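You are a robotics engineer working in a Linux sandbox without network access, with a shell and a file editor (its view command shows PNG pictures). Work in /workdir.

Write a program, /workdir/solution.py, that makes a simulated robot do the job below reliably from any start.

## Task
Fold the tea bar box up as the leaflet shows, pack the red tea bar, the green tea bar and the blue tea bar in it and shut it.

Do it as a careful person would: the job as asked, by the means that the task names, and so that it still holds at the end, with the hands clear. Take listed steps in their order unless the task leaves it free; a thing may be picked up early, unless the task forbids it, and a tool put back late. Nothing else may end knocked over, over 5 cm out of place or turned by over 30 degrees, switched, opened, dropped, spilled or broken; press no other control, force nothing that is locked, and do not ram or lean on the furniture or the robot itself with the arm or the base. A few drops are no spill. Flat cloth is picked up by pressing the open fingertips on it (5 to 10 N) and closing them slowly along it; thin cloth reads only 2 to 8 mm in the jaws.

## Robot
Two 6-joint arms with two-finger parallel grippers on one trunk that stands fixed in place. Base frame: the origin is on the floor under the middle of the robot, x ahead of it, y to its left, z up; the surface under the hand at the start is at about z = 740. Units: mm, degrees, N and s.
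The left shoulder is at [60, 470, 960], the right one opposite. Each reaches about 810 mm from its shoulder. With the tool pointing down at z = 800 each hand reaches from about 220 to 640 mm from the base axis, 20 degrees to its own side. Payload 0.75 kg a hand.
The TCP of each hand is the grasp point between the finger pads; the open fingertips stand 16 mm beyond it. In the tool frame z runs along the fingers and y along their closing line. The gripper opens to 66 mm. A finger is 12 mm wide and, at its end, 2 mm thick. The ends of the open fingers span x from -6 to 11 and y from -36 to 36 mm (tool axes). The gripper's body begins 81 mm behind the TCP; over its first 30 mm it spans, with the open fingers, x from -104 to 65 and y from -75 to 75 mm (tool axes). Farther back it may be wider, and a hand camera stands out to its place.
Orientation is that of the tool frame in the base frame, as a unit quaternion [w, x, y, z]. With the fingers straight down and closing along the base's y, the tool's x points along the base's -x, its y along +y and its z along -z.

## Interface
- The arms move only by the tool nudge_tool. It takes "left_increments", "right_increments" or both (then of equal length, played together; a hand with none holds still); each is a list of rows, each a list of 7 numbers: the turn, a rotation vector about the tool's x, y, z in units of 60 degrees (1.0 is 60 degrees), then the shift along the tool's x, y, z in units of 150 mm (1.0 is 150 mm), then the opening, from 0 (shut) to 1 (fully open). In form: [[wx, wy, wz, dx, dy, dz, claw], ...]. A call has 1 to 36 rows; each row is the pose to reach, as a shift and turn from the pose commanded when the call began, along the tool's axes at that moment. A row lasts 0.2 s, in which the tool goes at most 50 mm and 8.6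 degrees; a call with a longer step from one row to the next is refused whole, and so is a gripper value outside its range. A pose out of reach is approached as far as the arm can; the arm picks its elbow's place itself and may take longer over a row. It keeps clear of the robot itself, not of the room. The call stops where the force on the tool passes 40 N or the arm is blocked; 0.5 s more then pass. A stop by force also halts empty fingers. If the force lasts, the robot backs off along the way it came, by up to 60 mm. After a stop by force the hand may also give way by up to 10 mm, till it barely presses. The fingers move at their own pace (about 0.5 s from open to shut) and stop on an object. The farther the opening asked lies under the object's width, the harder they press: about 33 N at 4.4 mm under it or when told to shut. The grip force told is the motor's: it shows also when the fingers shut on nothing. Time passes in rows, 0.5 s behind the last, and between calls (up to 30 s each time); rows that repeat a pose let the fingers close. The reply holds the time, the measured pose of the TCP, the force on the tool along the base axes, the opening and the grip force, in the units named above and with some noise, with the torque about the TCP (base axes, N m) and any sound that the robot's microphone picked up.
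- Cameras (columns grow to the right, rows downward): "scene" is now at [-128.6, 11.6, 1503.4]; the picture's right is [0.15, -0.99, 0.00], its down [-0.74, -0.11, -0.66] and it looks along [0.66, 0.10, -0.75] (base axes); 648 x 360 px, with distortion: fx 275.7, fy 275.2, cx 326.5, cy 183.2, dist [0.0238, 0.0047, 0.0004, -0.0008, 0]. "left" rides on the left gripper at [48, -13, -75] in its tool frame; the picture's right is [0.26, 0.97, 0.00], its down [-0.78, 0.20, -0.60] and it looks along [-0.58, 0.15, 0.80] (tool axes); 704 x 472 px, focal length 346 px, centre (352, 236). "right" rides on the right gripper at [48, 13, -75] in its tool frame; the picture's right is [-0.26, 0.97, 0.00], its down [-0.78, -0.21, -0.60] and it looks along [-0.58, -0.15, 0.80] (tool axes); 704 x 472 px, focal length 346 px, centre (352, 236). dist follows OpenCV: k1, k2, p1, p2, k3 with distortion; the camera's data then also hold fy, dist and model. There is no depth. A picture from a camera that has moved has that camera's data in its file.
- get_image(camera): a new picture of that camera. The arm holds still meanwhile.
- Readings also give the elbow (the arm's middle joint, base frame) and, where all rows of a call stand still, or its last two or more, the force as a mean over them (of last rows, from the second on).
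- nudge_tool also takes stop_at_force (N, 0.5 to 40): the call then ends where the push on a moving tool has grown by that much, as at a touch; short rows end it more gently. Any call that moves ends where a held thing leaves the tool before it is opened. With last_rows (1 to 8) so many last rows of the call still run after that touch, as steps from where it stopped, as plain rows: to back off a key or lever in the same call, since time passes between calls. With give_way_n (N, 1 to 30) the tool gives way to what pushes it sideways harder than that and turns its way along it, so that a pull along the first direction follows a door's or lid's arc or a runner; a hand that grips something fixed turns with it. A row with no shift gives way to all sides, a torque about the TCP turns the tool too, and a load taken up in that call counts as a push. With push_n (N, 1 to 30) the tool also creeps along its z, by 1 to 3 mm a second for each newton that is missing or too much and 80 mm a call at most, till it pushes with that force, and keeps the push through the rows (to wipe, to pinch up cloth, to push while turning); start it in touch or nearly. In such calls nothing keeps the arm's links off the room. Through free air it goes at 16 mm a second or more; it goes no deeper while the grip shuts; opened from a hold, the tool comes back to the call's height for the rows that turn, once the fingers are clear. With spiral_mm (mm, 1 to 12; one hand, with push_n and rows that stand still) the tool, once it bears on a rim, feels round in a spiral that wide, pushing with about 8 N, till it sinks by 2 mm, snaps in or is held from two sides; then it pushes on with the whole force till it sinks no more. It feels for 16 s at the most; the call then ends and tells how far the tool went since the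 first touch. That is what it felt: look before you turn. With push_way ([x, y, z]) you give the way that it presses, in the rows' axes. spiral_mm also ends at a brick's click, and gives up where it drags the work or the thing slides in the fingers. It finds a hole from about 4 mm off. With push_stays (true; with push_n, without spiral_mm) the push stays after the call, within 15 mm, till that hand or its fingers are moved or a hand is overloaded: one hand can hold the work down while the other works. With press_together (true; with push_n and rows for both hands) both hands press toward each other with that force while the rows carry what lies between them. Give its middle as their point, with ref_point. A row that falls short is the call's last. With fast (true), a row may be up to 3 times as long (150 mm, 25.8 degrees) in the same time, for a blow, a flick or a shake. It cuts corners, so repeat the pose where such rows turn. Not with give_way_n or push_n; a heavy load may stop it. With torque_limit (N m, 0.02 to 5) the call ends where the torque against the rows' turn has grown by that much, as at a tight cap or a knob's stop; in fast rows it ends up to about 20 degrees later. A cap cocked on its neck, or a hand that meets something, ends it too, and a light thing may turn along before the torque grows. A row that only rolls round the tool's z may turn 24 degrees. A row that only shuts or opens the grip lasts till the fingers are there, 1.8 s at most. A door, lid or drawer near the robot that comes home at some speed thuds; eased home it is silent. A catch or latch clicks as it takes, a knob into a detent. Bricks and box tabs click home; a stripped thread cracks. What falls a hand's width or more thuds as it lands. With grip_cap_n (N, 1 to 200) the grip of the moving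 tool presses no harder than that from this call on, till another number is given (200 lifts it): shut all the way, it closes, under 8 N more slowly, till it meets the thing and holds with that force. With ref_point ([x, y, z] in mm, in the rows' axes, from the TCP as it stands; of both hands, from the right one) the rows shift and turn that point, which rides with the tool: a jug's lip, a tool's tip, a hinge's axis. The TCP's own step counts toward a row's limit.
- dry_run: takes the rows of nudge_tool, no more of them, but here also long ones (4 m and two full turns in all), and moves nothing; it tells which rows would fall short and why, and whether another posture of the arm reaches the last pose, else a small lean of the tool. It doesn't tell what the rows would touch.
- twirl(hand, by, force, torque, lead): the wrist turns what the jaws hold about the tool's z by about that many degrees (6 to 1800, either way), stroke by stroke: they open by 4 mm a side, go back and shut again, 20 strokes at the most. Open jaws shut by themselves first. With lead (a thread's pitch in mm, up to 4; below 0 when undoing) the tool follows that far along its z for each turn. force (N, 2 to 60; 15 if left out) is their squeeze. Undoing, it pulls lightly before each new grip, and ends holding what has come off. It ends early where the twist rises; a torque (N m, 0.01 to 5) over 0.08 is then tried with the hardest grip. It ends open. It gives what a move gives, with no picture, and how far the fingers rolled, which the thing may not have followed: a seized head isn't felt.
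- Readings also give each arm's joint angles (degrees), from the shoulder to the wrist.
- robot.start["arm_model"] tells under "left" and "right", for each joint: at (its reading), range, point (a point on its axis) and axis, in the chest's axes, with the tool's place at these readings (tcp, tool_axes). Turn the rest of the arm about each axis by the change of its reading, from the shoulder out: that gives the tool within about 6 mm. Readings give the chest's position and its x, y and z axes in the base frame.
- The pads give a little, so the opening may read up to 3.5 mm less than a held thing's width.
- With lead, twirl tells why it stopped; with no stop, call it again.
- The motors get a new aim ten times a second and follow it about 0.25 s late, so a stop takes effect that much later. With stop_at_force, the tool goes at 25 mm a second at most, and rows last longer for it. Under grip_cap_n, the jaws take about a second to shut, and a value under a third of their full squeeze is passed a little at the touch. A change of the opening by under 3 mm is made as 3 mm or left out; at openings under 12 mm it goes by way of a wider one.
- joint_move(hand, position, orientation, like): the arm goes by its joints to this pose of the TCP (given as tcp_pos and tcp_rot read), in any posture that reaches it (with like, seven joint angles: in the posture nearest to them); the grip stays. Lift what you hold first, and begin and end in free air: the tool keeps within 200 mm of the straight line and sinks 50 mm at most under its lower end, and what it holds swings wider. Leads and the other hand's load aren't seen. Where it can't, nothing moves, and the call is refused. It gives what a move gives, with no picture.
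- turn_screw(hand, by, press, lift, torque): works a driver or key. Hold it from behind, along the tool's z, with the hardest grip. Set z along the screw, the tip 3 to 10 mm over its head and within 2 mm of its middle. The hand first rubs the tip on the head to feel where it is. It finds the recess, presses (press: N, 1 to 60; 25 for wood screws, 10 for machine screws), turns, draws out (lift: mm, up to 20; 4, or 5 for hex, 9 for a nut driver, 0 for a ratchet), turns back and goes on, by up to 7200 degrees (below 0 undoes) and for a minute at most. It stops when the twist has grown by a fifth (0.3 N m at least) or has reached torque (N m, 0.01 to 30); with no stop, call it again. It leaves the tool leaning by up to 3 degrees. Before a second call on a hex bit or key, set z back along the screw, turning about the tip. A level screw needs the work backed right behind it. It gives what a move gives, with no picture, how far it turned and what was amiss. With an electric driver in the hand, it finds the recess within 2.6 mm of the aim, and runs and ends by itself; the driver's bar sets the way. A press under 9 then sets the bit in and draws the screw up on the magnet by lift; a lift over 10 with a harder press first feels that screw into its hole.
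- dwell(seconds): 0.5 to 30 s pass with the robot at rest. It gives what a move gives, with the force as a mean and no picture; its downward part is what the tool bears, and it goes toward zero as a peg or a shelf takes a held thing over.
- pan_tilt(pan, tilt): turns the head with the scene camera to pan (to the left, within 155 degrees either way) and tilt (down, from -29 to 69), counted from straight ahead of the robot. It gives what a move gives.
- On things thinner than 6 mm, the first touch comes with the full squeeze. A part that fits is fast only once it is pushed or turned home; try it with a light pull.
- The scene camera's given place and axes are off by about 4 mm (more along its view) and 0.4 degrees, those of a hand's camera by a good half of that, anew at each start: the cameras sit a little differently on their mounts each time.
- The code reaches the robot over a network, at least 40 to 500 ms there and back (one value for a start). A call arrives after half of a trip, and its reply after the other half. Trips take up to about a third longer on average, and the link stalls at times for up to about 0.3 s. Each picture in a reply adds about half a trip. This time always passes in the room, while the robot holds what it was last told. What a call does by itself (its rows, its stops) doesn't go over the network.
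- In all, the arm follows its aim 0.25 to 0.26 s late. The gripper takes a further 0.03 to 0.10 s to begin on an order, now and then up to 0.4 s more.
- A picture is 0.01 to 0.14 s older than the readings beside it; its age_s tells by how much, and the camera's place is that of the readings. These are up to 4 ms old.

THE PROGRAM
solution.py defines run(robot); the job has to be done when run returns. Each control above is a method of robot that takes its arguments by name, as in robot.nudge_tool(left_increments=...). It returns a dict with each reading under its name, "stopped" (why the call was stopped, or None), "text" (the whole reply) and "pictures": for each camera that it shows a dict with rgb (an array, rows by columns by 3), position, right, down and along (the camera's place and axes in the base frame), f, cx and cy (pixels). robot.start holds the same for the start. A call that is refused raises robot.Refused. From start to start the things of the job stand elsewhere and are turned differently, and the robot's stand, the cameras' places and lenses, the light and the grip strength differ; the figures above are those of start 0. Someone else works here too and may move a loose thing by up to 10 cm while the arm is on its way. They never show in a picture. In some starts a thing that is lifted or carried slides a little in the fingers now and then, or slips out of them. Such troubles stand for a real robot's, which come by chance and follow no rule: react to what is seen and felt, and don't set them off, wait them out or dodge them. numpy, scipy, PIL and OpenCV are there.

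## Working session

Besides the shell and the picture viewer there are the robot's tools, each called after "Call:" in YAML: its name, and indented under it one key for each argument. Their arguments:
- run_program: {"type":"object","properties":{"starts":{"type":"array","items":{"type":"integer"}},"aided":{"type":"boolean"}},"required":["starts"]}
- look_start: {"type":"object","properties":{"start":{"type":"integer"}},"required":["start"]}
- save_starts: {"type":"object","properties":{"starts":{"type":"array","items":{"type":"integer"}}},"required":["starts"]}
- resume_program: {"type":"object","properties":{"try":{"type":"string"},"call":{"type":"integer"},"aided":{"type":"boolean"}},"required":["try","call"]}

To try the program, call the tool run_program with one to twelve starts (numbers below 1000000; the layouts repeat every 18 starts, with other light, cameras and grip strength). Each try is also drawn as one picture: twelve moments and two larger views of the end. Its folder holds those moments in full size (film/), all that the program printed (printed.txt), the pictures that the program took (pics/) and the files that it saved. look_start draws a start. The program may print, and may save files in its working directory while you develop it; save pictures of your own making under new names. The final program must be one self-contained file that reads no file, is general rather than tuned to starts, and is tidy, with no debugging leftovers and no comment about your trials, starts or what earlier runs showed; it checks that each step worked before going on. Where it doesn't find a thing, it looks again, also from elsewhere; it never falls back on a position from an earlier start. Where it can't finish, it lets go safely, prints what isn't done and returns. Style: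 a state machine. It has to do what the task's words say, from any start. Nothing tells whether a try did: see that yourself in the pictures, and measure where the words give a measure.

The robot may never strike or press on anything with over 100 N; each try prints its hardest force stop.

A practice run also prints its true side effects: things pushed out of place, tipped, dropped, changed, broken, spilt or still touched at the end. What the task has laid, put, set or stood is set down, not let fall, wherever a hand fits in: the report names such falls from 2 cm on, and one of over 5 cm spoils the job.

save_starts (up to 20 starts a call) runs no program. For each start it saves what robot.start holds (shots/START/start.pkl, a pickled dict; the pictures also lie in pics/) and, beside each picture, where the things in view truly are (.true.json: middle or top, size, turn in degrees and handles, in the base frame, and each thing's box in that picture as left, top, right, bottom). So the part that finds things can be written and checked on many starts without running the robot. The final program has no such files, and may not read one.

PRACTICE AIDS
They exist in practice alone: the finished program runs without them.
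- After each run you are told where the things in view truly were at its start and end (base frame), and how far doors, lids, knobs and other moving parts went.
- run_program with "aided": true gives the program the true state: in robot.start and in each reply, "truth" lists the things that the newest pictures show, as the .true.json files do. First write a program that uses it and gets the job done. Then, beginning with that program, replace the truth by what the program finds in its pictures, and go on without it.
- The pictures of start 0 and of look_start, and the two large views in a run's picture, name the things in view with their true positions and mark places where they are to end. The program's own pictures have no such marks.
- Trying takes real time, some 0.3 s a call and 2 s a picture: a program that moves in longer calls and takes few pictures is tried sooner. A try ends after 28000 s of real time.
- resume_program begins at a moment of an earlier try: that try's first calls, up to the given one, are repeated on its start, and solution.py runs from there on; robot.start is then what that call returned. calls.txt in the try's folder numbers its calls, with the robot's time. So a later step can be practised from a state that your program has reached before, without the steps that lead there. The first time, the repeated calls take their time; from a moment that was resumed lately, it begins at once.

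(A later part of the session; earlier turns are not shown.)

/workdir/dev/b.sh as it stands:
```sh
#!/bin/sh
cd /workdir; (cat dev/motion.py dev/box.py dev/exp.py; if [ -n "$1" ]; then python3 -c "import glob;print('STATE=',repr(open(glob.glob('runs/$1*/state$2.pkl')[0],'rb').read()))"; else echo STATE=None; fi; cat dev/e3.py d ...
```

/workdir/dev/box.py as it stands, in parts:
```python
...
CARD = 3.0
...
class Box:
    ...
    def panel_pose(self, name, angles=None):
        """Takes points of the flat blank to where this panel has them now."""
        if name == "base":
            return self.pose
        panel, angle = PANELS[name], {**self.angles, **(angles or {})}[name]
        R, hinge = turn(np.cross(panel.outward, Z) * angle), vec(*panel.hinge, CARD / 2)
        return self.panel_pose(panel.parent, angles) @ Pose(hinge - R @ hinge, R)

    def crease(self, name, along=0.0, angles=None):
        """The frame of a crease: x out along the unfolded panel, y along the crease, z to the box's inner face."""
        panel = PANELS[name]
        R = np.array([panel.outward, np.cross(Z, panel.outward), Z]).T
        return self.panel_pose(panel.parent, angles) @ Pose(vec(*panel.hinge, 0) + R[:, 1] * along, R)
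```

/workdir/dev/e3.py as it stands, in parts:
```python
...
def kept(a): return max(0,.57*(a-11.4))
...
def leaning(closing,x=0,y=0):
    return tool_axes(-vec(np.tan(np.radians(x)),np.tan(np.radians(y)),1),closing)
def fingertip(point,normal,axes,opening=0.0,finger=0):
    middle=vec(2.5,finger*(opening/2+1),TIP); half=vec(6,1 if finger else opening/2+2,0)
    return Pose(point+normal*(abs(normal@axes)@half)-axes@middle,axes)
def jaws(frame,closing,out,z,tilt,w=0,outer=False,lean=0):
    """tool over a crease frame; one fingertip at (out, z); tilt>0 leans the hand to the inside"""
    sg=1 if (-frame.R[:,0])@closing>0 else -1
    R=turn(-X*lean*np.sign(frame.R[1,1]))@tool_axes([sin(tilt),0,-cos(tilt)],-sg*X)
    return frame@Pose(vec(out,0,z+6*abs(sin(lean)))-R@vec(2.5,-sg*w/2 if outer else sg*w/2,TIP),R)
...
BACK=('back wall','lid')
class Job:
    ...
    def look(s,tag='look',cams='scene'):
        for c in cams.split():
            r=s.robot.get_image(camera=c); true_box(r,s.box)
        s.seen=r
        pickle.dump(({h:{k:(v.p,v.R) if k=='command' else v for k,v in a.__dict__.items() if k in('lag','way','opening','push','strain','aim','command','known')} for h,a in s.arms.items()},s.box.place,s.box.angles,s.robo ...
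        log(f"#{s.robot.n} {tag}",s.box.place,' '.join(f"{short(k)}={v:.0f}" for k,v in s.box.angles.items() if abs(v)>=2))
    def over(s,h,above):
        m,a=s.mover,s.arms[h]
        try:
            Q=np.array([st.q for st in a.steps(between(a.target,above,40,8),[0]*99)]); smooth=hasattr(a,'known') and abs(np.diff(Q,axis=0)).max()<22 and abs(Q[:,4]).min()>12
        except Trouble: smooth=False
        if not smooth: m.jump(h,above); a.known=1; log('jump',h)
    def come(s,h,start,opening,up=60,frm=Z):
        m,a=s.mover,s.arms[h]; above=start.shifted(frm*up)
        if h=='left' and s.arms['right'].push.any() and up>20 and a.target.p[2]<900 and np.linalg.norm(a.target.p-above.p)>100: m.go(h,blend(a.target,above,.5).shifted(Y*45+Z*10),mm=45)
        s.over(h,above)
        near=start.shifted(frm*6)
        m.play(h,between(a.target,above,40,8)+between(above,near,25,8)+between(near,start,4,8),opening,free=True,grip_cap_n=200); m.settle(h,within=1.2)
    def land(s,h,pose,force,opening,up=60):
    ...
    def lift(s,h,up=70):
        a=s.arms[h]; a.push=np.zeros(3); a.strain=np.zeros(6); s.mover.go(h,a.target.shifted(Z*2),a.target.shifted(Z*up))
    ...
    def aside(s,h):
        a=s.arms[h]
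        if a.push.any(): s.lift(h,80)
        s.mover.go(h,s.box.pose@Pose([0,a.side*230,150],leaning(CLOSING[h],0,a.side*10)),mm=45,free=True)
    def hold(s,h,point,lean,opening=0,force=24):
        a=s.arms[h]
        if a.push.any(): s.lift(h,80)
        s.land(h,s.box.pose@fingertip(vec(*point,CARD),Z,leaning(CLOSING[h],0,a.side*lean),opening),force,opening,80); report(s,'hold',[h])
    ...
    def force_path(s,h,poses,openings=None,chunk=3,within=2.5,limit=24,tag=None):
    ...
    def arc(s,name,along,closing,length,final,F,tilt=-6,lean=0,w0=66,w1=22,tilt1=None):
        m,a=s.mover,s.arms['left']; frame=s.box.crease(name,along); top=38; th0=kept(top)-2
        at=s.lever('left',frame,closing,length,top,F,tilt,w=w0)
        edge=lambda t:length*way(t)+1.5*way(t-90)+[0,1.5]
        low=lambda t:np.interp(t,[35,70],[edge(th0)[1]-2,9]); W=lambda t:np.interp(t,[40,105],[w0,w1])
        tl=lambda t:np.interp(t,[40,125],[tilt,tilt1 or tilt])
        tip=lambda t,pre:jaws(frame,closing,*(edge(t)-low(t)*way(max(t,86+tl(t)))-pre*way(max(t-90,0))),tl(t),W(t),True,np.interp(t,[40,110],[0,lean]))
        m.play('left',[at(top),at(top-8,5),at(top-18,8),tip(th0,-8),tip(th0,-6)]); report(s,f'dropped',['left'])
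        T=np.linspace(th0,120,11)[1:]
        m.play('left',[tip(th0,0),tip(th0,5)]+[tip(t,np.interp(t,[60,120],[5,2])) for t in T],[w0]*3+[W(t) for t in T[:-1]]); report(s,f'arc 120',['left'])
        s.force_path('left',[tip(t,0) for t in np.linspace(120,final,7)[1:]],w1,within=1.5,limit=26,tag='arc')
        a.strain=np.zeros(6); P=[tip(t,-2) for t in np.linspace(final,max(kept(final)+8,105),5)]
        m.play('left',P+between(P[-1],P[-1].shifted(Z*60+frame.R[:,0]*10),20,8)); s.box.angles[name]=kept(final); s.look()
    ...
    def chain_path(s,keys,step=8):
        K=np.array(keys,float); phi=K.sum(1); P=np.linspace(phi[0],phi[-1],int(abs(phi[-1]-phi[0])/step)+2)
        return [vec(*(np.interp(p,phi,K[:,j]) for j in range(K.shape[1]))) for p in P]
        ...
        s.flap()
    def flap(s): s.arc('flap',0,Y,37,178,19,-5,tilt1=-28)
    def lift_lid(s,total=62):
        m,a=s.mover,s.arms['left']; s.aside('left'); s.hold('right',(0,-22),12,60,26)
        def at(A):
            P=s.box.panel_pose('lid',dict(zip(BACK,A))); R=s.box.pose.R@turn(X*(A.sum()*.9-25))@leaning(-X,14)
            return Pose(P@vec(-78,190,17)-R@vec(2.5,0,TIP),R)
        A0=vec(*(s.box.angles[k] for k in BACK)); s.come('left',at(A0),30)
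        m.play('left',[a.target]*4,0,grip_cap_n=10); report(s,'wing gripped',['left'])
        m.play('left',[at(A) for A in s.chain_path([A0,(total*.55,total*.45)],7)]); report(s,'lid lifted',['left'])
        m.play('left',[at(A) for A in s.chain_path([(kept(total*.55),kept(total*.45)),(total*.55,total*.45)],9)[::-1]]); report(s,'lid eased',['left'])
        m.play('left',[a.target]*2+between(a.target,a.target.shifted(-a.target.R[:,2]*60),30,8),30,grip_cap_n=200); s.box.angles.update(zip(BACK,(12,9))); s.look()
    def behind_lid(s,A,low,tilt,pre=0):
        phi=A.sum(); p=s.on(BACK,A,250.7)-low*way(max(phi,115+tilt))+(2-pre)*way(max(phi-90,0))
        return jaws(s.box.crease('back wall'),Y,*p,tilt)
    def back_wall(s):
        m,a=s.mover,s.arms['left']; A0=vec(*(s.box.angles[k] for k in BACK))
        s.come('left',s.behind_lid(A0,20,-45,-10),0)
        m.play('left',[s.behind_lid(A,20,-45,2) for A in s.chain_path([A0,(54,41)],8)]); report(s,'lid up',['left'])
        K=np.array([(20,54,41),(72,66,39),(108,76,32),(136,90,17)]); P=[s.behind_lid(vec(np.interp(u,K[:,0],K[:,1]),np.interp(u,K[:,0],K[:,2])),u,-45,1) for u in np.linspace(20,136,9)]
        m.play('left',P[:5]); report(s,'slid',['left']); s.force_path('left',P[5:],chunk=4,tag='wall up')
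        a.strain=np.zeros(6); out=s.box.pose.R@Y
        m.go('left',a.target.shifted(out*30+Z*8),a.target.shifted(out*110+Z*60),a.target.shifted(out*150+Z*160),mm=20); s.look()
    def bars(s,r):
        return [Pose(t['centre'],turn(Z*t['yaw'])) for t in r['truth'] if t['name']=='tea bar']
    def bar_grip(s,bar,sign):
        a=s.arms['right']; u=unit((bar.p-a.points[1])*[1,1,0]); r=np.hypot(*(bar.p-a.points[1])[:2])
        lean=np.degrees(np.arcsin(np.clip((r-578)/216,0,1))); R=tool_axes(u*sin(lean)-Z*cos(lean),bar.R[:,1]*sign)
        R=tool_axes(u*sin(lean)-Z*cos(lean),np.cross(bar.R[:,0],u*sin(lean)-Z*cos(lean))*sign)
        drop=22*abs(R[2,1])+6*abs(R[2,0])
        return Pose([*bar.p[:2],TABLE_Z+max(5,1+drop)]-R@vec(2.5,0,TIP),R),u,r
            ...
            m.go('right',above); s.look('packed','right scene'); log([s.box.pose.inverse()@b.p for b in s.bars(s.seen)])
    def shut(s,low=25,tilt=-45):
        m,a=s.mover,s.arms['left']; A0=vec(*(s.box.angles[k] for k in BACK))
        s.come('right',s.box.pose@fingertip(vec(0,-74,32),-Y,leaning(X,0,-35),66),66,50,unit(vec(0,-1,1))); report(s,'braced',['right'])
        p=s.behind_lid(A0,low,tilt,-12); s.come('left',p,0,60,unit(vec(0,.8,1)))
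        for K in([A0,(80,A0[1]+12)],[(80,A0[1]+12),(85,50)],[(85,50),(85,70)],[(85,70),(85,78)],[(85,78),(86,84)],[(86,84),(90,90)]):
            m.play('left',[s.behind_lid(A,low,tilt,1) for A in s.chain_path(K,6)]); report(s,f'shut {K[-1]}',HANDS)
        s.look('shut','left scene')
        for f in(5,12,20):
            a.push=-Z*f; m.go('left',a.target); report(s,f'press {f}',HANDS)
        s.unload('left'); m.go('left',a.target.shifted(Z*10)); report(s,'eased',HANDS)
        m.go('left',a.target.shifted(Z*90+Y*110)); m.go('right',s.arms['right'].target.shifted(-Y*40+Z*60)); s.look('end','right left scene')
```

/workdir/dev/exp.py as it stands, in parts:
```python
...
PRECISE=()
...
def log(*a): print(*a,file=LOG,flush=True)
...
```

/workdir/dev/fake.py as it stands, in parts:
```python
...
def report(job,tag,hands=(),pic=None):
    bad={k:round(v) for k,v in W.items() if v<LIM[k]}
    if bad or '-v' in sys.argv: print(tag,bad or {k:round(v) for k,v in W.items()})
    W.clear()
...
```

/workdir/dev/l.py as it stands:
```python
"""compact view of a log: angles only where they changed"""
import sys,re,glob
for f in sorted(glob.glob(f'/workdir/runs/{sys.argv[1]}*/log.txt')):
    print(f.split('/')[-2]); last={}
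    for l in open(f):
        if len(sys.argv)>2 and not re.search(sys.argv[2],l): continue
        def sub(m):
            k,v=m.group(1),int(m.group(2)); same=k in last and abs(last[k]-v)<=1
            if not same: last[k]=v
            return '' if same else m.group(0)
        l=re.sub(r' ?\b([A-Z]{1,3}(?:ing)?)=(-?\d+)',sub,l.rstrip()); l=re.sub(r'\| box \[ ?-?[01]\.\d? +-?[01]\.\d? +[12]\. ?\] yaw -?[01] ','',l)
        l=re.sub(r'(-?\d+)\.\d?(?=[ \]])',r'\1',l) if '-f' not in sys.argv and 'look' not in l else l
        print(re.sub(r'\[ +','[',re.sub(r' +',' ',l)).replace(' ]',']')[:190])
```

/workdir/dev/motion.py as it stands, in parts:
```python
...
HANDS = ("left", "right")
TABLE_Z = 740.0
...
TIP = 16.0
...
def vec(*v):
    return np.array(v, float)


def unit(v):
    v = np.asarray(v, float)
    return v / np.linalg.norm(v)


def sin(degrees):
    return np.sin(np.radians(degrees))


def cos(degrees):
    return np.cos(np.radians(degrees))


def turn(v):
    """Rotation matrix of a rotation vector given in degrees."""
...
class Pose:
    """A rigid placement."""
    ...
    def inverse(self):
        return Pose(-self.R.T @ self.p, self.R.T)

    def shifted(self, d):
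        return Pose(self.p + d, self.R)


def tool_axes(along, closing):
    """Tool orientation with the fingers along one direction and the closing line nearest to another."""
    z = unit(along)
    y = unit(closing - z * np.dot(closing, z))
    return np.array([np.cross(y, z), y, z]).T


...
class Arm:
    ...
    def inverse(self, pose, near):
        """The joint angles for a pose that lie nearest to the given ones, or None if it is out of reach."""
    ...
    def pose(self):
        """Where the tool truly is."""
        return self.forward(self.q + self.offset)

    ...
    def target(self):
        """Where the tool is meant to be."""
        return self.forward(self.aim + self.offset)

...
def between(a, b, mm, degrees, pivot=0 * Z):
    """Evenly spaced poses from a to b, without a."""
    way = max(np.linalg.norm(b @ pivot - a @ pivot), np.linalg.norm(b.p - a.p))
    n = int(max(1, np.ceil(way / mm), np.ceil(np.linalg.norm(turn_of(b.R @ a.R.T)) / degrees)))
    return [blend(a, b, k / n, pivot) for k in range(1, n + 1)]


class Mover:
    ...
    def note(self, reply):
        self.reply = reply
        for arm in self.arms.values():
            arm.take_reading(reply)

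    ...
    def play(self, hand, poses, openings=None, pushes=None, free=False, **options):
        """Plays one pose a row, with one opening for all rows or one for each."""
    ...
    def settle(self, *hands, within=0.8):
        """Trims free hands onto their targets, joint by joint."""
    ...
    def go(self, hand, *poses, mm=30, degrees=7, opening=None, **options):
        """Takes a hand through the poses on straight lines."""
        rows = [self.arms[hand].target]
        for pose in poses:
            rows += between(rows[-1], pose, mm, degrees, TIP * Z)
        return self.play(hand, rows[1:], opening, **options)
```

```bash
cd /workdir; python3 - <<'E'
s=open('dev/e3.py').read()
s=s.replace("        s.force_path('left',[tip(t,0) for t in np.linspace(120,final,7)[1:]],w1,within=1.5,limit=26,tag='arc')\n        a.strain=np.zeros(6); P=[tip(t,-2) for t in np.linspace(final,max(kept(final)+8,105),5)]",
"        if final>120: s.force_path('left',[tip(t,0) for t in np.linspace(120,final,7)[1:]],w1,within=1.5,limit=26,tag='arc')\n        a.strain=np.zeros(6); P=[tip(t,-2) for t in np.linspace(final,max(kept(final)+8,95),5)]")
s=s.replace("s.arc('flap',0,Y,37,178,19,-5,tilt1=-28)","s.arc('flap',0,Y,37,120,19,-5,tilt1=-20)")
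i=s.index("    def bar_grip"); j=s.index("    def shut(s")
s=s[:i]+'''    def reach(s,p):
        a=s.arms['right']; d=(p-a.points[1])*[1,1,0]; r=np.linalg.norm(d)
        return d/r,r,np.degrees(np.arcsin(np.clip((r-570)/216,0,.9)))
    def bar_grip(s,bar,depth):
        a=s.arms['right']; u,r,lean=s.reach(bar.p); C=[]
        for sg in(1,-1):
            R=tool_axes(u*sin(lean)-Z*cos(lean),bar.R[:,1]*sg); R=tool_axes(np.cross(R[:,0],bar.R[:,1]*sg),bar.R[:,1]*sg)
            C.append(Pose([*bar.p[:2],TABLE_Z+18-depth]-R@vec(2.5,0,TIP),R))
        Q=[a.inverse(c,vec(45,40,60,0,70,0)) for c in C]
        i=int(np.argmin([999 if q is None else abs(q[5]-s.roll_home) for q in Q]))
        return None if Q[i] is None else C[i]
    def find(s,p):
        s.look('bar','right'); return min(s.bars(s.seen),key=lambda b:np.linalg.norm(b.p-p))
    def take(s,bar,depth):
        m,a=s.mover,s.arms['right']
        for k in range(5):
            g=s.bar_grip(bar,depth); u,r,lean=s.reach(bar.p)
            if g is None or r>600:
                R=tool_axes(u*sin(lean+4)-Z*cos(lean+4),np.cross(u,Z)); p=fingertip(bar.p*[1,1,0]+Z*(TABLE_Z+18),Z,R,20)
                s.come('right',p.shifted(Z*45),60,10); new=s.find(bar.p); log('bar',new.p)
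                if np.linalg.norm(new.p-bar.p)<4:
                    s.land('right',p,7,20,10); report(s,'on bar',['right'])
                    m.go('right',p.shifted(-u*(r-545)),mm=20); report(s,'raked',['right']); s.lift('right',50)
                    m.play('right',[a.target]*2,60); new=s.find(bar.p-u*(r-545)); log('bar',new.p)
                bar=new; continue
            s.come('right',g.shifted(-g.R[:,2]*50),60,10); new=s.find(bar.p); log('bar',new.p)
            if np.linalg.norm(new.p-bar.p)>4: bar=new; continue
            s.come('right',g,60,10,-g.R[:,2]); report(s,'at bar',['right'])
            m.play('right',[g]*2,0,grip_cap_n=10); report(s,'gripped',['right'])
            return bar
    def pack(s):
        m,a=s.mover,s.arms['right']; s.aside('left'); s.aside('right'); s.look(); s.roll_home=a.q[5]
        for bar,x in zip(sorted(s.bars(s.seen),key=lambda b:b.p[0]),(-47,47,0)):
            bar=s.take(bar,12 if x else 10); held=a.pose.inverse()@Pose(bar.p,bar.R)
            m.go('right',a.target.shifted(Z*90))
            lean=-np.sign(x)*6; R=s.box.pose.R@turn(Y*lean)@turn(Z*90)
            p=min([Pose(s.box.pose@vec(x,2,CARD+9+19*abs(sin(lean))+1),R@turn(Z*f))@held.inverse() for f in(0,180)],key=lambda p:-p.R[:,1]@X)
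            above=p.shifted(-p.R[:,2]*70); s.over('right',above); near=p.shifted(-p.R[:,2]*5)
            m.play('right',between(a.target,above,40,8),free=True); m.settle('right',within=1.5)
            m.play('right',between(above,near,15,8)+between(near,p,3,8)); report(s,'placed',['right'])
            m.play('right',[p]*2,43,grip_cap_n=200); report(s,'released',['right'])
            m.go('right',above); s.look('packed','right scene'); log([s.box.pose.inverse()@b.p for b in s.bars(s.seen)])
'''+s[j:]
open('dev/e3.py','w').write(s)
E
cat > dev/r.py <<'E'
def run(robot):
    s=Job(robot,4); s.aside('left'); s.hold('right',(0,137),33,62,30); s.flap(); s.lift_lid(); s.back_wall(); s.pack(); s.aside('right'); s.look()
E
dev/b.sh 047_start4 285; python3 dev/fake.py 2>&1| cut -c1-80 | tail
```

```text
                             ~~~^^^^^
  File "<string>", line 741, in run
  File "<string>", line 720, in pack
  File "<string>", line 706, in take
  File "<string>", line 510, in come
  File "<string>", line 506, in over
  File "/workdir/dev/fake.py", line 32, in fjump
    if q is None: raise Trouble(f'jump {h} {pose.p}')
                  ^^^^^^^^^^^^^^^^^^^^^^^^^^^^^^^^^^^
Trouble: jump right [ 589.3 -104.3  828.9]
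```

```bash
cd /workdir; sed -i 's/np.cross(u,Z)); p=fingertip/np.cross(Z,u)); p=fingertip/' dev/e3.py; dev/b.sh 047_start4 285; python3 dev/fake.py 2>&1| cut -c1-80 | grep -v '  --' | tail
```

```text
look {'box': 3}
```

Call:
resume_program:
  try: "047_start4"
  call: 285
  aided: true

```text
start 4: the program ran to its end; ended at 654 s after 110 calls; force stops 0; side effects: none; picture: runs/052_start4/film.png
truly, at the start (base frame, mm): tea bar box middle [404.0, 11.0, 741.0], turned -6.0 degrees; tea bar middle [405.0, -271.0, 749.0], turned 91.0 degrees; tea bar box inside top [405.0, 13.0, 743.0], turned -6.0 degrees; tea bar middle [597.0, -99.0, 749.0], turned -78.0 degrees; tea bar middle [518.0, -218.0, 749.0], turned -51.0 degrees; tea bar box left back ear middle [305.0, 115.0, 741.0], turned to 0.0 degrees (shut 90.0, open 0.0); tea bar box back wall middle [414.0, 105.0, 741.0], turned to -0.0 degrees (shut 90.0, open 0.0); tea bar box left side middle [296.0, 22.0, 741.0], turned to 0.0 degrees (shut 90.0, open 0.0); tea bar box left lid wing middle [325.0, 206.0, 741.0], turned to 0.0 degrees (shut 90.0, open 0.0); tea bar box lid middle [423.0, 193.0, 741.0], turned to -0.0 degrees (shut 90.0, open 0.0); tea bar box left front ear middle [286.0, -75.0, 741.0], turned to -0.0 degrees (shut 90.0, open 0.0); tea bar box front wall middle [395.0, -83.0, 741.0], turned to -0.0 degrees (shut 90.0, open 0.0); tea bar box right back ear middle [522.0, 93.0, 741.0], turned to 0.0 degrees (shut 90.0, open 0.0); tea bar box right side middle [513.0, 0.0, 741.0], turned to 0.0 degrees (shut 90.0, open 0.0); tea bar box right lid wing middle [522.0, 186.0, 741.0], turned to 0.0 degrees (shut 90.0, open 0.0); tea bar box lid flap middle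 [431.0, 277.0, 741.0], turned to 0.0 degrees (shut 90.0, open 0.0)
truly, at the end (base frame, mm): tea bar box middle [380.0, -57.0, 741.0], turned -3.0 degrees; tea bar middle [332.0, -52.0, 752.0], turned 85.0 degrees; tea bar box inside top [380.0, -55.0, 743.0], turned -3.0 degrees; tea bar middle [593.0, -8.0, 749.0], turned -77.0 degrees; tea bar middle [373.0, -53.0, 752.0], turned -93.0 degrees; tea bar box lid flap middle [392.0, 196.0, 796.0], turned to 48.9 degrees (shut 90.0, open 0.0); tea bar box lid middle [389.0, 124.0, 763.0], turned to 9.4 degrees (shut 90.0, open 0.0); tea bar box left lid wing middle [309.0, 127.0, 780.0], turned to 98.4 degrees (shut 90.0, open 0.0); tea bar box right lid wing middle [468.0, 119.0, 780.0], turned to 99.2 degrees (shut 90.0, open 0.0); tea bar box wall top middle [376.0, -125.0, 787.0], turned to 83.1 degrees (shut 90.0, open 0.0); tea bar box back wall middle [384.0, 38.0, 744.0], turned to 5.3 degrees (shut 90.0, open 0.0); tea bar box front wall middle [376.0, -128.0, 764.0], turned to 89.4 degrees (shut 90.0, open 0.0); tea bar box inner wall middle [376.0, -121.0, 765.0], turned to 95.9 degrees (shut 90.0, open 0.0); tea bar box left side middle [293.0, -52.0, 764.0], turned to 89.9 degrees (shut 90.0, open 0.0); tea bar box right side middle [466.0, -61.0, 764.0], turned to 88.7 degrees (shut 90.0, open 0.0); leaflet middle [703.0, 202.0, 873.0], turned -71.0 degrees
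truly, parts that move: tea bar box left back ear turns from 90 (shut) to 0 (open) degrees: 0 at the start, 0 to 91.7 on the way, 91.7 at the end; tea bar box back wall turns from 90 (shut) to 0 (open) degrees: -0 at the start, -0.1 to 30.8 on the way, 5.3 at the end; tea bar box left side turns from 90 (shut) to 0 (open) degrees: 0 at the start, 0 to 89.9 on the way, 89.9 at the end; tea bar box left lid wing turns from 90 (shut) to 0 (open) degrees: 0 at the start, 0 to 103.7 on the way, 98.4 at the end; tea bar box lid turns from 90 (shut) to 0 (open) degrees: -0 at the start, -1.4 to 31.2 on the way, 9.4 at the end; tea bar box left front ear turns from 90 (shut) to 0 (open) degrees: -0 at the start, -0 to 89.6 on the way, 89.6 at the end; tea bar box front wall turns from 90 (shut) to 0 (open) degrees: -0 at the start, -0 to 89.4 on the way, 89.4 at the end; tea bar box right back ear turns from 90 (shut) to 0 (open) degrees: 0 at the start, 0 to 93.8 on the way, 93.8 at the end
2.9, 1.9] [381.3, 173.4, 889.7] [592.9, -112.1, 770.1] 
370 nudge_tool ['right_increments'] [0.7, 0.0, 0.7] [-1.6, -0.8, 0.8] [381.3, 173.4, 889.7] [588.5, -115.5, 761.5] 
371 nudge_tool ['right_increments'] [0.2, -0.4, -0.2] [0.8, -0.3, 3.3] [381.2, 173.4, 889.7] [587.0, -116.0, 756.1] 
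372 nudge_tool ['right_increments'] [0.0, -0.3, 0.3] [5.1, 2.6, 2.2] [381.2, 173.4, 889.6] [499.6, -176.0, 756.4] 
373 nudge_tool ['right_increments'] [-0.4, 0.0, 0.5] [-0.1, 0.4, -1.1] [381.2, 173.4, 889.6] [506.3, -171.2, 828.8] 
374 nudge_tool ['right_increments'] [-0.3, 0.7, 0.6] [0.7, -0.1, -1.1] [381.2, 173.4, 889.6] [506.2, -171.0, 830.3] 
376 nudge_tool ['right_increments'] [0.1, 0.5, -0.3] [1.0, 0.8, 0.9] [381.2, 173.3, 889.6] [422.2, -66.9, 813.3] 
377 nudge_tool ['right_increments'] [-0.8, -0.5, -1.5] [2.6, 1.5, -0.1] [381.4, 172.7, 889.4] [420.3, -67.2, 815.0] 
378 nudge_tool ['right_increments'] [-0.5, 0.1, 0.3] [-0.3, 0.4, 0.8] [381.3, 172.7, 889.4] [421.9, -67.6, 813.3] 
379 nudge_tool ['right_increments'] [-0.4, -0.4, -0.4] [-2.0, -1.7, 0.3] [381.3, 172.7, 889.4] [421.7, -68.4, 811.4] 
380 nudge_tool ['right_increments'] [-0.2, -0.7, -0.4] [2.7, 1.6, -1.0] [381.3, 172.7, 889.4] [421.6, -69.2, 814.2] 
382 nudge_tool ['right_increments'] [-0.1, -0.4, 0.2] [-1.1, 1.3, 1.4] [381.3, 172.7, 889.4] [421.9, -67.8, 766.5] 
383 nudge_tool ['right_increments'] [-0.8, 0.2, -0.4] [-4.0, -3.7, 2.8] [381.3, 172.7, 889.4] [420.2, -69.3, 763.0] 
384 nudge_tool ['right_increments'] [0.6, 0.5, -1.2] [2.9, 2.6, -1.5] [381.3, 172.7, 889.4] [421.6, -67.5, 765.7] 
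385 nudge_tool ['right_increments'] [-0.2, 0.1, -0.5] [-0.1, 0.9, 0.8] [381.3, 172.7, 889.4] [421.1, -68.6, 764.0] 
386 nudge_tool ['right_increments'] [0.4, -0.2, 0.0] [-1.9, -0.7, 1.9] [381.3, 172.7, 889.4] [420.0, -69.5, 762.2] 
387 nudge_tool ['right_increments'] [1.1, 0.0, -0.2] [0.1, -0.2, -1.6] [381.3, 172.7, 889.3] [421.7, -67.3, 854.4] 
388 nudge_tool ['right_increments'] [0.4, -1.2, 0.0] [1.7, 2.5, -1.8] [381.3, 172.7, 889.3] [371.6, -68.0, 833.7] 
389 nudge_tool ['right_increments'] [-0.4, -0.1, -0.2] [-4.6, -7.7, 18.2] [381.3, 172.7, 889.3] [372.4, -66.9, 776.0] 
390 nudge_tool ['right_increments'] [0.0, -0.3, 0.7] [-1.7, -3.4, 16.6] [381.3, 172.7, 889.3] [374.0, -65.1, 776.3] 
391 nudge_tool ['right_increments'] [-0.1, -0.4, 0.3] [-0.3, 0.3, -1.4] [381.3, 172.7, 889.3] [372.5, -65.8, 833.7] 
394 nudge_tool ['right_increments'] [-0.5, -0.4, -0.4] [2.8, 0.9, 0.5] [381.2, 172.6, 889.3] [367.1, -292.0, 892.9]
```

```bash
cd /workdir; python3 dev/l.py 052
```

```text
052_start4
486 #292 hold: WT=83 IW=96 NS=90 NBE=92 NWing=98 FS=90 FBE=94 FWing=99 | r tip [-0 136 3] e [-0 1 -1] F [1 5 26] w 61.8
496 #296 pushed: F=5 | l tip [0 250 7] e [-1 -2 -0] F [-0 16 -3] w 66.1
497 #297 levered 0: F=23 | l tip [1 247 18] e [-1 -2 0] F [-0 17 0] w 66.1
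499 #298 levered on: F=30 | l tip [1 245 22] e [-1 0 -3] F [-1 13 2] w 66.0
501 #299 dropped: F=10 | l tip [0 259 3] e [-1 1 -1] F [-0 1 0] w 66.0
504 #300 arc 120: F=106 | l tip [6 229 30] e [3 4 1] F [-0 3 3] w 22.8
#302 look [371.6 -59.1 -2.8] FW=89 F=53 NFE=90 FFE=90
519 #308 hold: | r tip [2 -22 3] e [2 1 -0] F [2 1 25] w 58.8
527 #312 wing gripped: NWing=103 | l tip [-77 194 13] e [0 2 -2] F [-0 -0 0] w 3.1
530 #313 lid lifted: BW=31 L=31 | l tip [-76 136 100] e [1 4 0] F [-2 7 1] w 3.5
533 #314 lid eased: BW=9 L=17 | l tip [-76 180 54] e [1 0 1] F [1 -0 -2] w 3.6
#316 look [373. -57.9 -2.4] L=13 NWing=98
545 #320 lid up: BW=5 L=9 F=49 | l tip [-0 89 152] e [-2 -0 0] F [-1 1 0] w 0.0
547 #321 slid: | l tip [0 77 97] e [-2 0 -0] F [0 1 0] w 0.0
549 #322 wall up 0 i0: | l tip [3 74 47] e [0 0 1] F [-1 1 1] w 0.0
#324 look [372.7 -57.9 -2.5]
#328 look [372.9 -58.2 -2.5]
#332 bar [372 -58 -2]
bar [405 -271 749]
571 #337 at bar: | r tip [41 -214 4] e [-0 -1 -1] F [-1 -1 -0] w 58.9
573 #338 gripped: | r tip [42 -214 5] e [1 -0 -0] F [-0 -0 0] w 37.5
581 #343 placed: | r tip [-46 -3 9] e [0 -1 -1] F [0 0 0] w 37.5
583 #344 released: | r tip [-46 -2 8] e [-0 -1 -2] F [-0 1 0] w 43.2
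#347 packed [372 -58 -2]
[array([-47.9, 2.1, 12]), array([152 , -153.3, 9])]
#353 bar [372 -58 -2]
bar [518 -218 749]
595 #355 at bar: | r tip [153 -155 5] e [-0 -0 -0] F [-3 -1 0] w 60.2
597 #356 gripped: | r tip [154 -154 5] e [0 0 -0] F [-1 0 0] w 37.5
604 #360 placed: | r tip [48 1 11] e [0 1 -0] F [-2 -2 0] w 37.5
606 #361 released: | r tip [49 2 11] e [1 2 -0] F [-1 -2 0] w 43.2
#364 packed [372 -58 -2]
[array([-48 , 2.3, 12]), array([225.6, -31.1, 9]), array([48 , 3.4, 12])]
#367 bar [372 -58 -2]
bar [597 -99 749]
620 #371 on bar: | r tip [221 -34 4] e [-5 -4 -17] F [0 -0 3] w 20.2
622 #372 raked: | r tip [138 -98 4] e [-3 -4 -17] F [5 2 2] w 20.2
#375 bar [372 -58 -2]
bar [421 -57 752]
#381 bar [372 -58 -2]
bar [421 -57 752]
639 #385 at bar: | box [10 -0 1] yaw -0 | r tip [47 0 8] e [-0 -0 0] F [-0 0 0] w 60.2
642 #386 gripped: | box [10 -0 1] yaw -0 | r tip [46 -0 6] e [-1 -1 -1] F [-1 -0 1] w 37.5
648 #389 placed: | box [10 -0 1] yaw -0 | r tip [-1 0 20] e [0 1 12] F [-4 -7 18] w 38.5
649 #390 released: | box [7 1 1] yaw -0 | r tip [0 2 20] e [1 3 13] F [-1 -3 16] w 43.5
#393 packed [379 -56 -2]
[array([-47.8, 2.2, 12]), array([210.7, 59.3, 9]), array([-6.8, 3.3, 12])]
#395 look [379.6 -56.6 -2.9]
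```

```bash
cd /workdir; python3 - <<'E'
s=open('dev/e3.py').read()
s=s.replace("s.hold('right',(0,-22),12,60,26)\n        def at","s.hold('right',(0,-22),12,30,26)\n        def at")
s=s.replace("[A0,(total*.55,total*.45)]","[A0,(total*.8,total*.2)]").replace("[(kept(total*.55),kept(total*.45)),(total*.55,total*.45)]","[(kept(total*.8),max(A0[1],kept(total*.2))),(total*.8,total*.2)]")
s=s.replace("s.come('left',s.behind_lid(A0,20,-45,-10),0)","p=s.behind_lid(A0,20,-45,-10); s.come('left',p.shifted(Y*60+Z*30),0,80); m.go('left',p,mm=20)")
s=s.replace("def behind_lid(s,A,low,tilt,pre=0):","def behind_lid(s,A,low,tilt,pre=0,w=0):").replace("return jaws(s.box.crease('back wall'),Y,*p,tilt)","return jaws(s.box.crease('back wall'),Y,*p,tilt,w)")
s=s.replace("s.look('bar','right'); return min(s.bars(s.seen),key=lambda b:np.linalg.norm(b.p-p))","s.look('bar','right'); B=s.bars(s.seen); s.look(); return min([b for b in B+s.bars(s.seen) if b.p[2]<751],key=lambda b:np.linalg.norm(b.p-p))")
s=s.replace("m.go('right',p.shifted(-u*(r-545)),mm=20); report(s,'raked',['right']); s.lift('right',50)","if a.pose.p[2]>p.p[2]-6: m.go('right',p.shifted(-u*(r-545)),mm=20); report(s,'raked',['right'])\n                    s.lift('right',50)")
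s=s.replace("def pack(s):","def pack(s,X_=(-47,47,0)):").replace("zip(sorted(s.bars(s.seen),key=lambda b:b.p[0]),(-47,47,0))","zip(sorted([b for b in s.bars(s.seen) if b.p[2]<751],key=lambda b:b.p[0]),X_)")
i=s.index("    def shut(s")
s=s[:i]+'''    def on_flap(s,A,v,pre=0,tilt=50):
        P=s.box.panel_pose('flap',dict(zip(BACK+('flap',),A))); n=-P.R[:,2]
        return fingertip(P@vec(0,249.2+v,pre),n,s.box.pose.R@leaning(Y,0,-tilt))
    def shut(s,tilt=-45,top=62):
        m,a,r=s.mover,s.arms['left'],s.arms['right']; A0=vec(*(s.box.angles[k] for k in BACK)); F0=s.box.angles['flap']; out=s.box.pose.R@Y
        brace=s.box.pose@fingertip(vec(0,-74,32),-Y,leaning(Y,0,-50)); s.come('right',brace,0,50,unit(vec(0,-1,1))); report(s,'braced',['right'])
        p=s.behind_lid(A0,20,tilt,-10); s.come('left',p.shifted(Y*50+Z*10),0,50); m.go('left',p,mm=20)
        m.play('left',[s.behind_lid(A,20,tilt,1) for A in s.chain_path([A0,(80,A0[1]+8)],8)]); report(s,'lid up',HANDS)
        K=np.linspace(0,1,7)[1:]; m.play('left',[s.behind_lid(vec(80+10*t,A0[1]+8),20+61*t,tilt,1,66*t) for t in K],66*K); report(s,'slid',HANDS)
        s.force_path('left',[s.behind_lid(A,81,tilt,1,66) for A in s.chain_path([(90,A0[1]+8),(90,top)],6)],chunk=9,within=1.5,tag='lid over'); s.look()
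        A=vec(90,top,F0); p=s.on_flap(A,24,-8)
        m.go('right',brace.shifted(-out*45),p.shifted(-out*25+Z*10),p,free=True); m.settle('right')
        for K in([A,(90,top+3,78)],[(90,top+3,78),(89,top+7,104)],[(89,top+7,104),(89,74,104)],[(89,74,104),(89,78,102)]):
            s.force_path('right',[s.on_flap(A,24) for A in s.chain_path(K,5)],chunk=9,within=2,limit=20); report(s,f'tuck {K[-1]}',HANDS)
        r.strain=np.zeros(6); m.go('right',r.target.shifted(-out*25+Z*3),mm=6); report(s,'let go',HANDS); s.look('tucked','left scene')
        top=lambda L:fingertip(s.box.panel_pose('lid',{'back wall':88,'lid':L})@vec(0,238,0),Z,s.box.pose.R@leaning(Y,0,-30))
        m.go('right',r.target.shifted(Z*45),top(74).shifted(Z*5)); s.force_path('right',[top(L) for L in(78,82,85,88,90,92)],within=1.5,limit=20,tag='press')
        r.strain=np.zeros(6); m.go('right',r.target.shifted(Z*8),mm=3); report(s,'eased',HANDS); s.lift('right',60)
        a.strain=np.zeros(6); m.go('left',a.target.shifted(out*60+Z*60)); s.look('end','left scene')
        for k in range(3): m.note(s.robot.dwell(seconds=3)); report(s,'wait')
'''
open('dev/e3.py','w').write(s)
E
cat > dev/r.py <<'E'
def run(robot):
    global PRECISE; PRECISE=('lid','back wall','flap')
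    s=Job(robot,4); s.lift_lid(); s.back_wall(); s.pack((0,)); s.aside('right'); s.look(); s.shut()
E
dev/b.sh 052_start4 364; python3 dev/fake.py 2>&1| cut -c1-80 | grep -v '  --' | tail
```

```text
look {'box': 2}
365 dwell  [0.2, -0.4, 0.6] [-0.4, 0.4, -0.6] [278.7, 78.4, 1062.2] [395.3, -228
366 dwell  [0.2, -0.4, 0.6] [-0.4, 0.4, -0.6] [278.7, 78.4, 1062.2] [395.3, -228
367 dwell  [0.2, -0.4, 0.6] [-0.4, 0.4, -0.6] [278.7, 78.4, 1062.2] [395.3, -228
```

Call:
resume_program:
  try: "052_start4"
  call: 364
  aided: true

```text
start 4: the program ran to its end; ended at 774 s after 102 calls; force stops 1, the hardest at 40 N; side effects: none; picture: runs/053_start4/film.png
truly, at the start (base frame, mm): tea bar box middle [404.0, 11.0, 741.0], turned -6.0 degrees; tea bar middle [405.0, -271.0, 749.0], turned 91.0 degrees; tea bar box inside top [405.0, 13.0, 743.0], turned -6.0 degrees; tea bar middle [597.0, -99.0, 749.0], turned -78.0 degrees; tea bar middle [518.0, -218.0, 749.0], turned -51.0 degrees; tea bar box left back ear middle [305.0, 115.0, 741.0], turned to 0.0 degrees (shut 90.0, open 0.0); tea bar box back wall middle [414.0, 105.0, 741.0], turned to -0.0 degrees (shut 90.0, open 0.0); tea bar box left side middle [296.0, 22.0, 741.0], turned to 0.0 degrees (shut 90.0, open 0.0); tea bar box left lid wing middle [325.0, 206.0, 741.0], turned to 0.0 degrees (shut 90.0, open 0.0); tea bar box lid middle [423.0, 193.0, 741.0], turned to -0.0 degrees (shut 90.0, open 0.0); tea bar box left front ear middle [286.0, -75.0, 741.0], turned to -0.0 degrees (shut 90.0, open 0.0); tea bar box front wall middle [395.0, -83.0, 741.0], turned to -0.0 degrees (shut 90.0, open 0.0); tea bar box right back ear middle [522.0, 93.0, 741.0], turned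 to 0.0 degrees (shut 90.0, open 0.0); tea bar box right side middle [513.0, 0.0, 741.0], turned to 0.0 degrees (shut 90.0, open 0.0); tea bar box right lid wing middle [522.0, 186.0, 741.0], turned to 0.0 degrees (shut 90.0, open 0.0); tea bar box lid flap middle [431.0, 277.0, 741.0], turned to 0.0 degrees (shut 90.0, open 0.0)
truly, at the end (base frame, mm): tea bar box middle [382.0, -64.0, 741.0], turned 0.0 degrees; tea bar middle [326.0, -63.0, 752.0], turned 91.0 degrees; tea bar box inside top [382.0, -63.0, 743.0], turned 0.0 degrees; tea bar middle [380.0, -62.0, 752.0], turned -91.0 degrees; tea bar middle [431.0, -61.0, 752.0], turned -90.0 degrees; tea bar box lid middle [382.0, 25.0, 842.0], turned to 47.7 degrees (shut 90.0, open 0.0); tea bar box lid flap middle [382.0, -2.0, 916.0], turned to 53.6 degrees (shut 90.0, open 0.0); tea bar box left lid wing middle [302.0, 8.0, 843.0], turned to 98.4 degrees (shut 90.0, open 0.0); tea bar box right lid wing middle [462.0, 8.0, 843.0], turned to 97.9 degrees (shut 90.0, open 0.0); tea bar box wall top middle [382.0, -133.0, 787.0], turned to 83.1 degrees (shut 90.0, open 0.0); tea bar box back wall middle [382.0, 21.0, 759.0], turned to 51.3 degrees (shut 90.0, open 0.0); tea bar box right back ear middle [443.0, 4.0, 764.0], turned to 89.2 degrees (shut 90.0, open 0.0); tea bar box inner wall middle [382.0, -129.0, 765.0], turned to 95.9 degrees (shut 90.0, open 0.0); tea bar box front wall middle [382.0, -136.0, 764.0], turned to 89.4 degrees (shut 90.0, open 0.0); tea bar box right side middle [469.0, -64.0, 764.0], turned to 89.8 degrees (shut 90.0, open 0.0); tea bar box left side middle [296.0, -65.0, 764.0], turned to 89.9 degrees (shut 90.0, open 0.0)
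truly, parts that move: tea bar box left back ear turns from 90 (shut) to 0 (open) degrees: 0 at the start, 0 to 91.8 on the way, 91.8 at the end; tea bar box back wall turns from 90 (shut) to 0 (open) degrees: -0 at the start, -0.1 to 90.7 on the way, 51.3 at the end; tea bar box left side turns from 90 (shut) to 0 (open) degrees: 0 at the start, 0 to 89.9 on the way, 89.9 at the end; tea bar box left lid wing turns from 90 (shut) to 0 (open) degrees: 0 at the start, 0 to 103.7 on the way, 98.4 at the end; tea bar box lid turns from 90 (shut) to 0 (open) degrees: -0 at the start, -1.4 to 82.2 on the way, 47.7 at the end; tea bar box left front ear turns from 90 (shut) to 0 (open) degrees: -0 at the start, -0 to -0 on the way, -0 at the end; tea bar box front wall turns from 90 (shut) to 0 (open) degrees: -0 at the start, -0 to 89.4 on the way, 89.4 at the end; tea bar box right back ear turns from 90 (shut) to 0 (open) degrees: 0 at the start, 0 to 93.8 on the way, 89.2 at the end
 nudge_tool ['right_increments'] [0.1, -0.3, 0.9] [-1.3, -1.3, 1.9] [377.3, 3.4, 801.3] [375.4, -140.2, 838.1] 
443 nudge_tool ['right_increments'] [0.8, 0.6, 1.8] [1.3, -0.6, 1.1] [377.1, 3.5, 801.0] [374.9, -140.7, 837.5] 
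444 nudge_tool ['right_increments'] [0.0, -0.3, 0.5] [1.4, 0.4, 0.3] [376.9, 3.6, 800.8] [372.4, -141.4, 836.4] 
445 nudge_tool ['right_increments'] [0.5, 0.7, 1.1] [-0.4, -2.8, 2.4] [376.4, 3.8, 800.2] [370.9, -138.7, 824.6] 
446 nudge_tool ['right_increments'] [-0.1, 0.7, 0.6] [-2.1, -3.8, 0.8] [376.3, 3.9, 799.9] [371.0, -134.9, 824.3] 
447 nudge_tool ['right_increments'] [-0.1, 0.4, 1.5] [0.0, -0.9, 2.0] [376.2, 4.1, 799.8] [368.8, -137.4, 813.0] 
448 nudge_tool ['right_increments'] [0.0, 0.0, -0.3] [0.0, -1.2, 1.7] [376.1, 4.2, 799.6] [369.4, -137.4, 812.3] 
449 nudge_tool ['right_increments'] [-0.1, 0.3, 0.2] [-1.9, -2.3, 1.4] [375.9, 4.2, 799.4] [369.1, -138.6, 810.7] 
450 nudge_tool ['right_increments'] [-0.5, 0.5, 1.2] [-2.9, -2.3, 0.7] [375.9, 4.1, 799.1] [369.9, -138.2, 810.9] 
451 nudge_tool ['right_increments'] [0.3, 0.9, 0.4] [-1.8, -2.5, 0.5] [375.8, 4.2, 798.8] [370.7, -138.1, 805.0] 
452 nudge_tool ['right_increments'] [0.7, -0.2, 1.7] [2.6, 1.2, -2.3] [375.7, 4.2, 798.7] [371.5, -162.8, 807.8] 
455 nudge_tool ['right_increments'] [0.4, 3.6, 1.4] [-3.7, -6.3, 3.6] [378.4, 6.8, 798.3] [375.7, -120.6, 846.1] 
456 nudge_tool ['right_increments'] [0.5, 5.3, 2.2] [-4.1, -10.3, 16.2] [379.2, 7.3, 797.8] [377.7, -125.6, 823.7] 
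457 nudge_tool ['right_increments'] [0.4, 4.4, 2.5] [-7.5, -14.6, 22.9] [379.6, 7.8, 797.6] [378.2, -125.3, 823.4] 
458 nudge_tool ['right_increments'] [-0.4, 0.8, 0.0] [1.0, -1.3, 3.3] [384.6, 13.2, 796.2] [382.3, -125.4, 820.4] stopped in row 4 (right hand): the force on the tool passed its limit at 40 N (the readings are from after the stop); the commanded pose is now the measured one
459 nudge_tool ['right_increments'] [-0.1, 1.4, 0.9] [-0.1, -1.0, -1.9] [384.5, 12.9, 796.4] [386.7, -121.1, 841.3] 
460 nudge_tool ['right_increments'] [-0.5, 0.1, -0.1] [-0.7, 0.3, -1.8] [384.5, 12.9, 796.5] [384.0, -123.2, 900.8] 
461 nudge_tool ['left_increments'] [2.2, -0.9, -0.9] [0.6, 0.2, -0.7] [382.1, 60.3, 876.1] [384.6, -122.7, 902.0] 
464 dwell  [0.9, -0.4, -1.2] [-0.1, -0.3, -1.9] [381.1, 61.3, 876.2] [385.1, -122.4, 903.3] 
465 dwell  [1.7, -0.6, -0.8] [-0.1, -0.3, -0.8] [380.9, 61.5, 876.5] [385.4, -121.8, 904.4] 
466 dwell  [0.9, -1.6, -1.6] [0.6, 1.0, -1.3] [380.8, 61.7, 877.1] [385.5, -121.5, 905.1]
```

```bash
cd /workdir; python3 dev/l.py 053 . -f | sed 's/| box \[[^]]*\] yaw -\?0//' | cut -c1-200
```

```text
053_start4
617 #370 hold: FW=89 WT=83 IW=96 BW=4.8 L=8.9 F=48.9 NS=90 NBE=92 NWing=98 FS=90 FBE=94 FWing=99 | r tip [2.3 -23. 3.2] e [2.3 1.5 -0.5] F [0.8 1.7 23.7] w 30.3
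623 #373 wing gripped:.6.9.9 NWing=103 | l tip [-76.5 186.7 37.2] e [1.5 0.2 0.2] F [-2.7 0.5 0.1] w 3.3
626 #374 lid lifted: BW=39.8 L=23.6.9 | l tip [-76.7 126.3 105.9] e [1.3 2.6 -3.2] F [-2.5 5.1 -3.2] w 3.6
628 #375 lid eased: BW=16.3 L=16.7.9 | l tip [-76.8 170.4 68.6] e [1.2 -0.7 -0.5] F [2.3 -2.7 -1.7] w 3.5
#377 look [372.7 -57.9 -2.5] BW=13 L=13 NFE=90 NWing=98 FFE=90
641 #381 lid up: BW=56.5 L=36.5.9 | l tip [1.7 91.6 150.9] e [-0.8 2. -0.8] F [-2.5 2.8 0.3] w 0.0
643 #382 slid: BW=66.8 L=33.8.9 | l tip [4.6 79.7 98.6] e [2.1 3.6 0.8] F [0.6 1.6 1.8] w 0.0
648 #386 wall up 0 i2: BW=87.5 L=17.3.9 | l tip [3.9 73.4 47.1] e [1.4 -1.1 1.7] F [-0.1 3.6 3.6] w 0.0
#388 look [372.7 -57.9 -2.5] BW=41
#392 look [372.9 -58.2 -2.4]
#396 bar [372.9 -58.4 -2.3]
#397 look [372.9 -58.4 -2.3]
bar [597. -99. 749.]
674 #403 on bar:.0 L=15.8.9 | r tip [228.9 -29.2 22.3] e [1.6 0.9 0.5] F [0.7 0. 9.5] w 20.3
676 #404 raked:.0.8.9 | r tip [145.8 -92.4 22.4] e [4.5 2.5 0.6] F [3.4 2.3 8.2] w 20.3
#407 bar [372.9 -58.4 -2.3]
#408 look [372.9 -58.4 -2.3]
bar [512. -157. 749.]
#412 bar [372.9 -58.4 -2.3]
#413 look [372.9 -58.4 -2.3]
bar [512. -157. 749.]
689 #414 at bar:.0.8.9 | r tip [144.1 -94.4 7.8] e [0.5 0.9 -0.2] F [0.5 0.7 0.4] w 60.2
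692 #415 gripped:.0.8.9 | r tip [143.3 -95.6 4.9] e [-0.3 -0.3 -3.1] F [0.6 0.8 3.6] w 37.5
699 #419 placed:.0.8.9 | r tip [0.1 -0.2 7.4] e [0.5 0.5 -1.5] F [-0.1 0.2 1.5] w 37.5
700 #420 released:.9.8.9 | r tip [0.2 -0.4 7.1] e [0.6 0.3 -1.8] F [-0.3 0.8 1.1] w 43.2
#423 packed [373.2 -58. -2.4]
[array([-57.3, 1.6, 12.]), array([-1.3, 2.9, 12.]), array([48.7, 4.1, 12.])]
#425 look [373.1 -57.9 -2.4]
711 #428 braced:.8.9 | r tip [2.8 -75.6 31.7] e [0.3 -0.3 -0.3] F [1.1 -0.3 0.8] w 0.0
720 #431 lid up: BW=78.4 L=24.8.9 | l tip [-0.2 55.4 157.8] e [-2.7 0.7 0.6] F [-1.3 2.3 0.3] w 0.0 | r tip [0.9 -75.8 30.2] e [-1.6 -0.5 -1.8] F [-0.1 -0. 1.1] w 0.0
722 #432 slid: BW=86.6 L=26.3.9 | l tip [4.5 77.1 74.3] e [2. 1.3 1.5] F [0.2 -0.2 1.1] w 65.6 | r tip [0.6 -75.7 29.9] e [-1.9 -0.5 -2.1] F [0.3 0.2 0.5] w 0.0
728 #436 lid over 0 i2: BW=90.6 L=57.2.9  | l tip [3.3 47.3 51.6] e [0.8 -2. 1.3] F [1. 0.1 3.1] w 65.9
#437 look [372.7 -62.4 -2.3] BW=41
739 #444 tuck (90, 65, 78): L=66.9 F=73.6 | l tip [0.3 52.5 47.9] e [-2.5 -1.2 -2.4] F [0. -0.3 0.5] w 65.7 | r tip [3.3 -63.8 83.9] e [0.8 0.5 -0.4] F [1.4 0.5 0.3] w 0.0
742 #446 tuck (89, 69, 104): L=72.6 F=84.5 | box [-0.8 2.3 1.] yaw -1 | l tip [-0.3 52.8 46.9] e [-3.2 -0.9 -3.4] F [-0.1 0.7 0.6] w 65.7 | r tip [1.4 -57.3 71.6] e [-1.1 -0.9 -1.1] F [-1.9 
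747 #450 tuck (89, 74, 104): L=76.8 F=82.0 | box [-0.8 3.3 1.] yaw -1 | l tip [-0.8 53. 46.1] e [-3.6 -0.7 -4.2] F [-0.5 0.5 1.2] w 65.8 | r tip [0.3 -60.9 58.] e [-2.2 -2.5 -3.4] F [-2.8 -2
748 #451 tuck (89, 78, 102): L=78.1 F=84.6  | l tip [-0.9 53.2 45.9] e [-3.7 -0.5 -4.4] F [0.3 0.9 0.4] w 65.7 | r tip [1. -60.8 52.] e [-1.5 -0.8 -0.4] F [-1.7 -2.6 
750 #452 let go: L=72.1 F=53.7  | l tip [-1. 53.2 45.8] e [-3.8 -0.5 -4.5] F [0.7 -0.2 1.7] w 65.9 | r tip [3. -85.6 54.8] e [0.6 -0.6 -0.6] F [2.6 1.3 -2.3] w 0.0
#454 tucked [372.8 -58.6 -2.3] BW=85
756 #457 press 0 i1:.0 L=82.2 F=65.7 | box [6. 4.8 1.] yaw 1 | r tip [10.1 -52.8 70.2] e [7.6 -5.7 6.5] F [-6.9 -14.9 22.9] w 0.0
758 #458 press 3 i0:.0.9.6 | box [10.8 10. 1.] yaw 2 | r tip [14.3 -52.7 67.3] e [0. 0. 0.] F [1.1 -1.3 3.3] w 10.1 stopped in row 4 (right hand): the force on the tool passed its limit at 4
759 #459 eased:.1 L=75.3 F=53.7 | box [10.8 9. 1.] yaw 2 | l tip [7.7 58.5 43.3] e [4.9 8.5 -7.] F [-0.2 1.4 0.9] w 65.9 | r tip [18.7 -47.8 88.6] e [4.4 4.9 13.3] F [-0.1 -1. -1.9] w 0.0
#463 end [382.2 -64.4 0.1] BW=51 L=48
767 #464 wait:.3.7.6 
770 #465 wait:.3.7.6 
774 #466 wait:.3.7.6 
```

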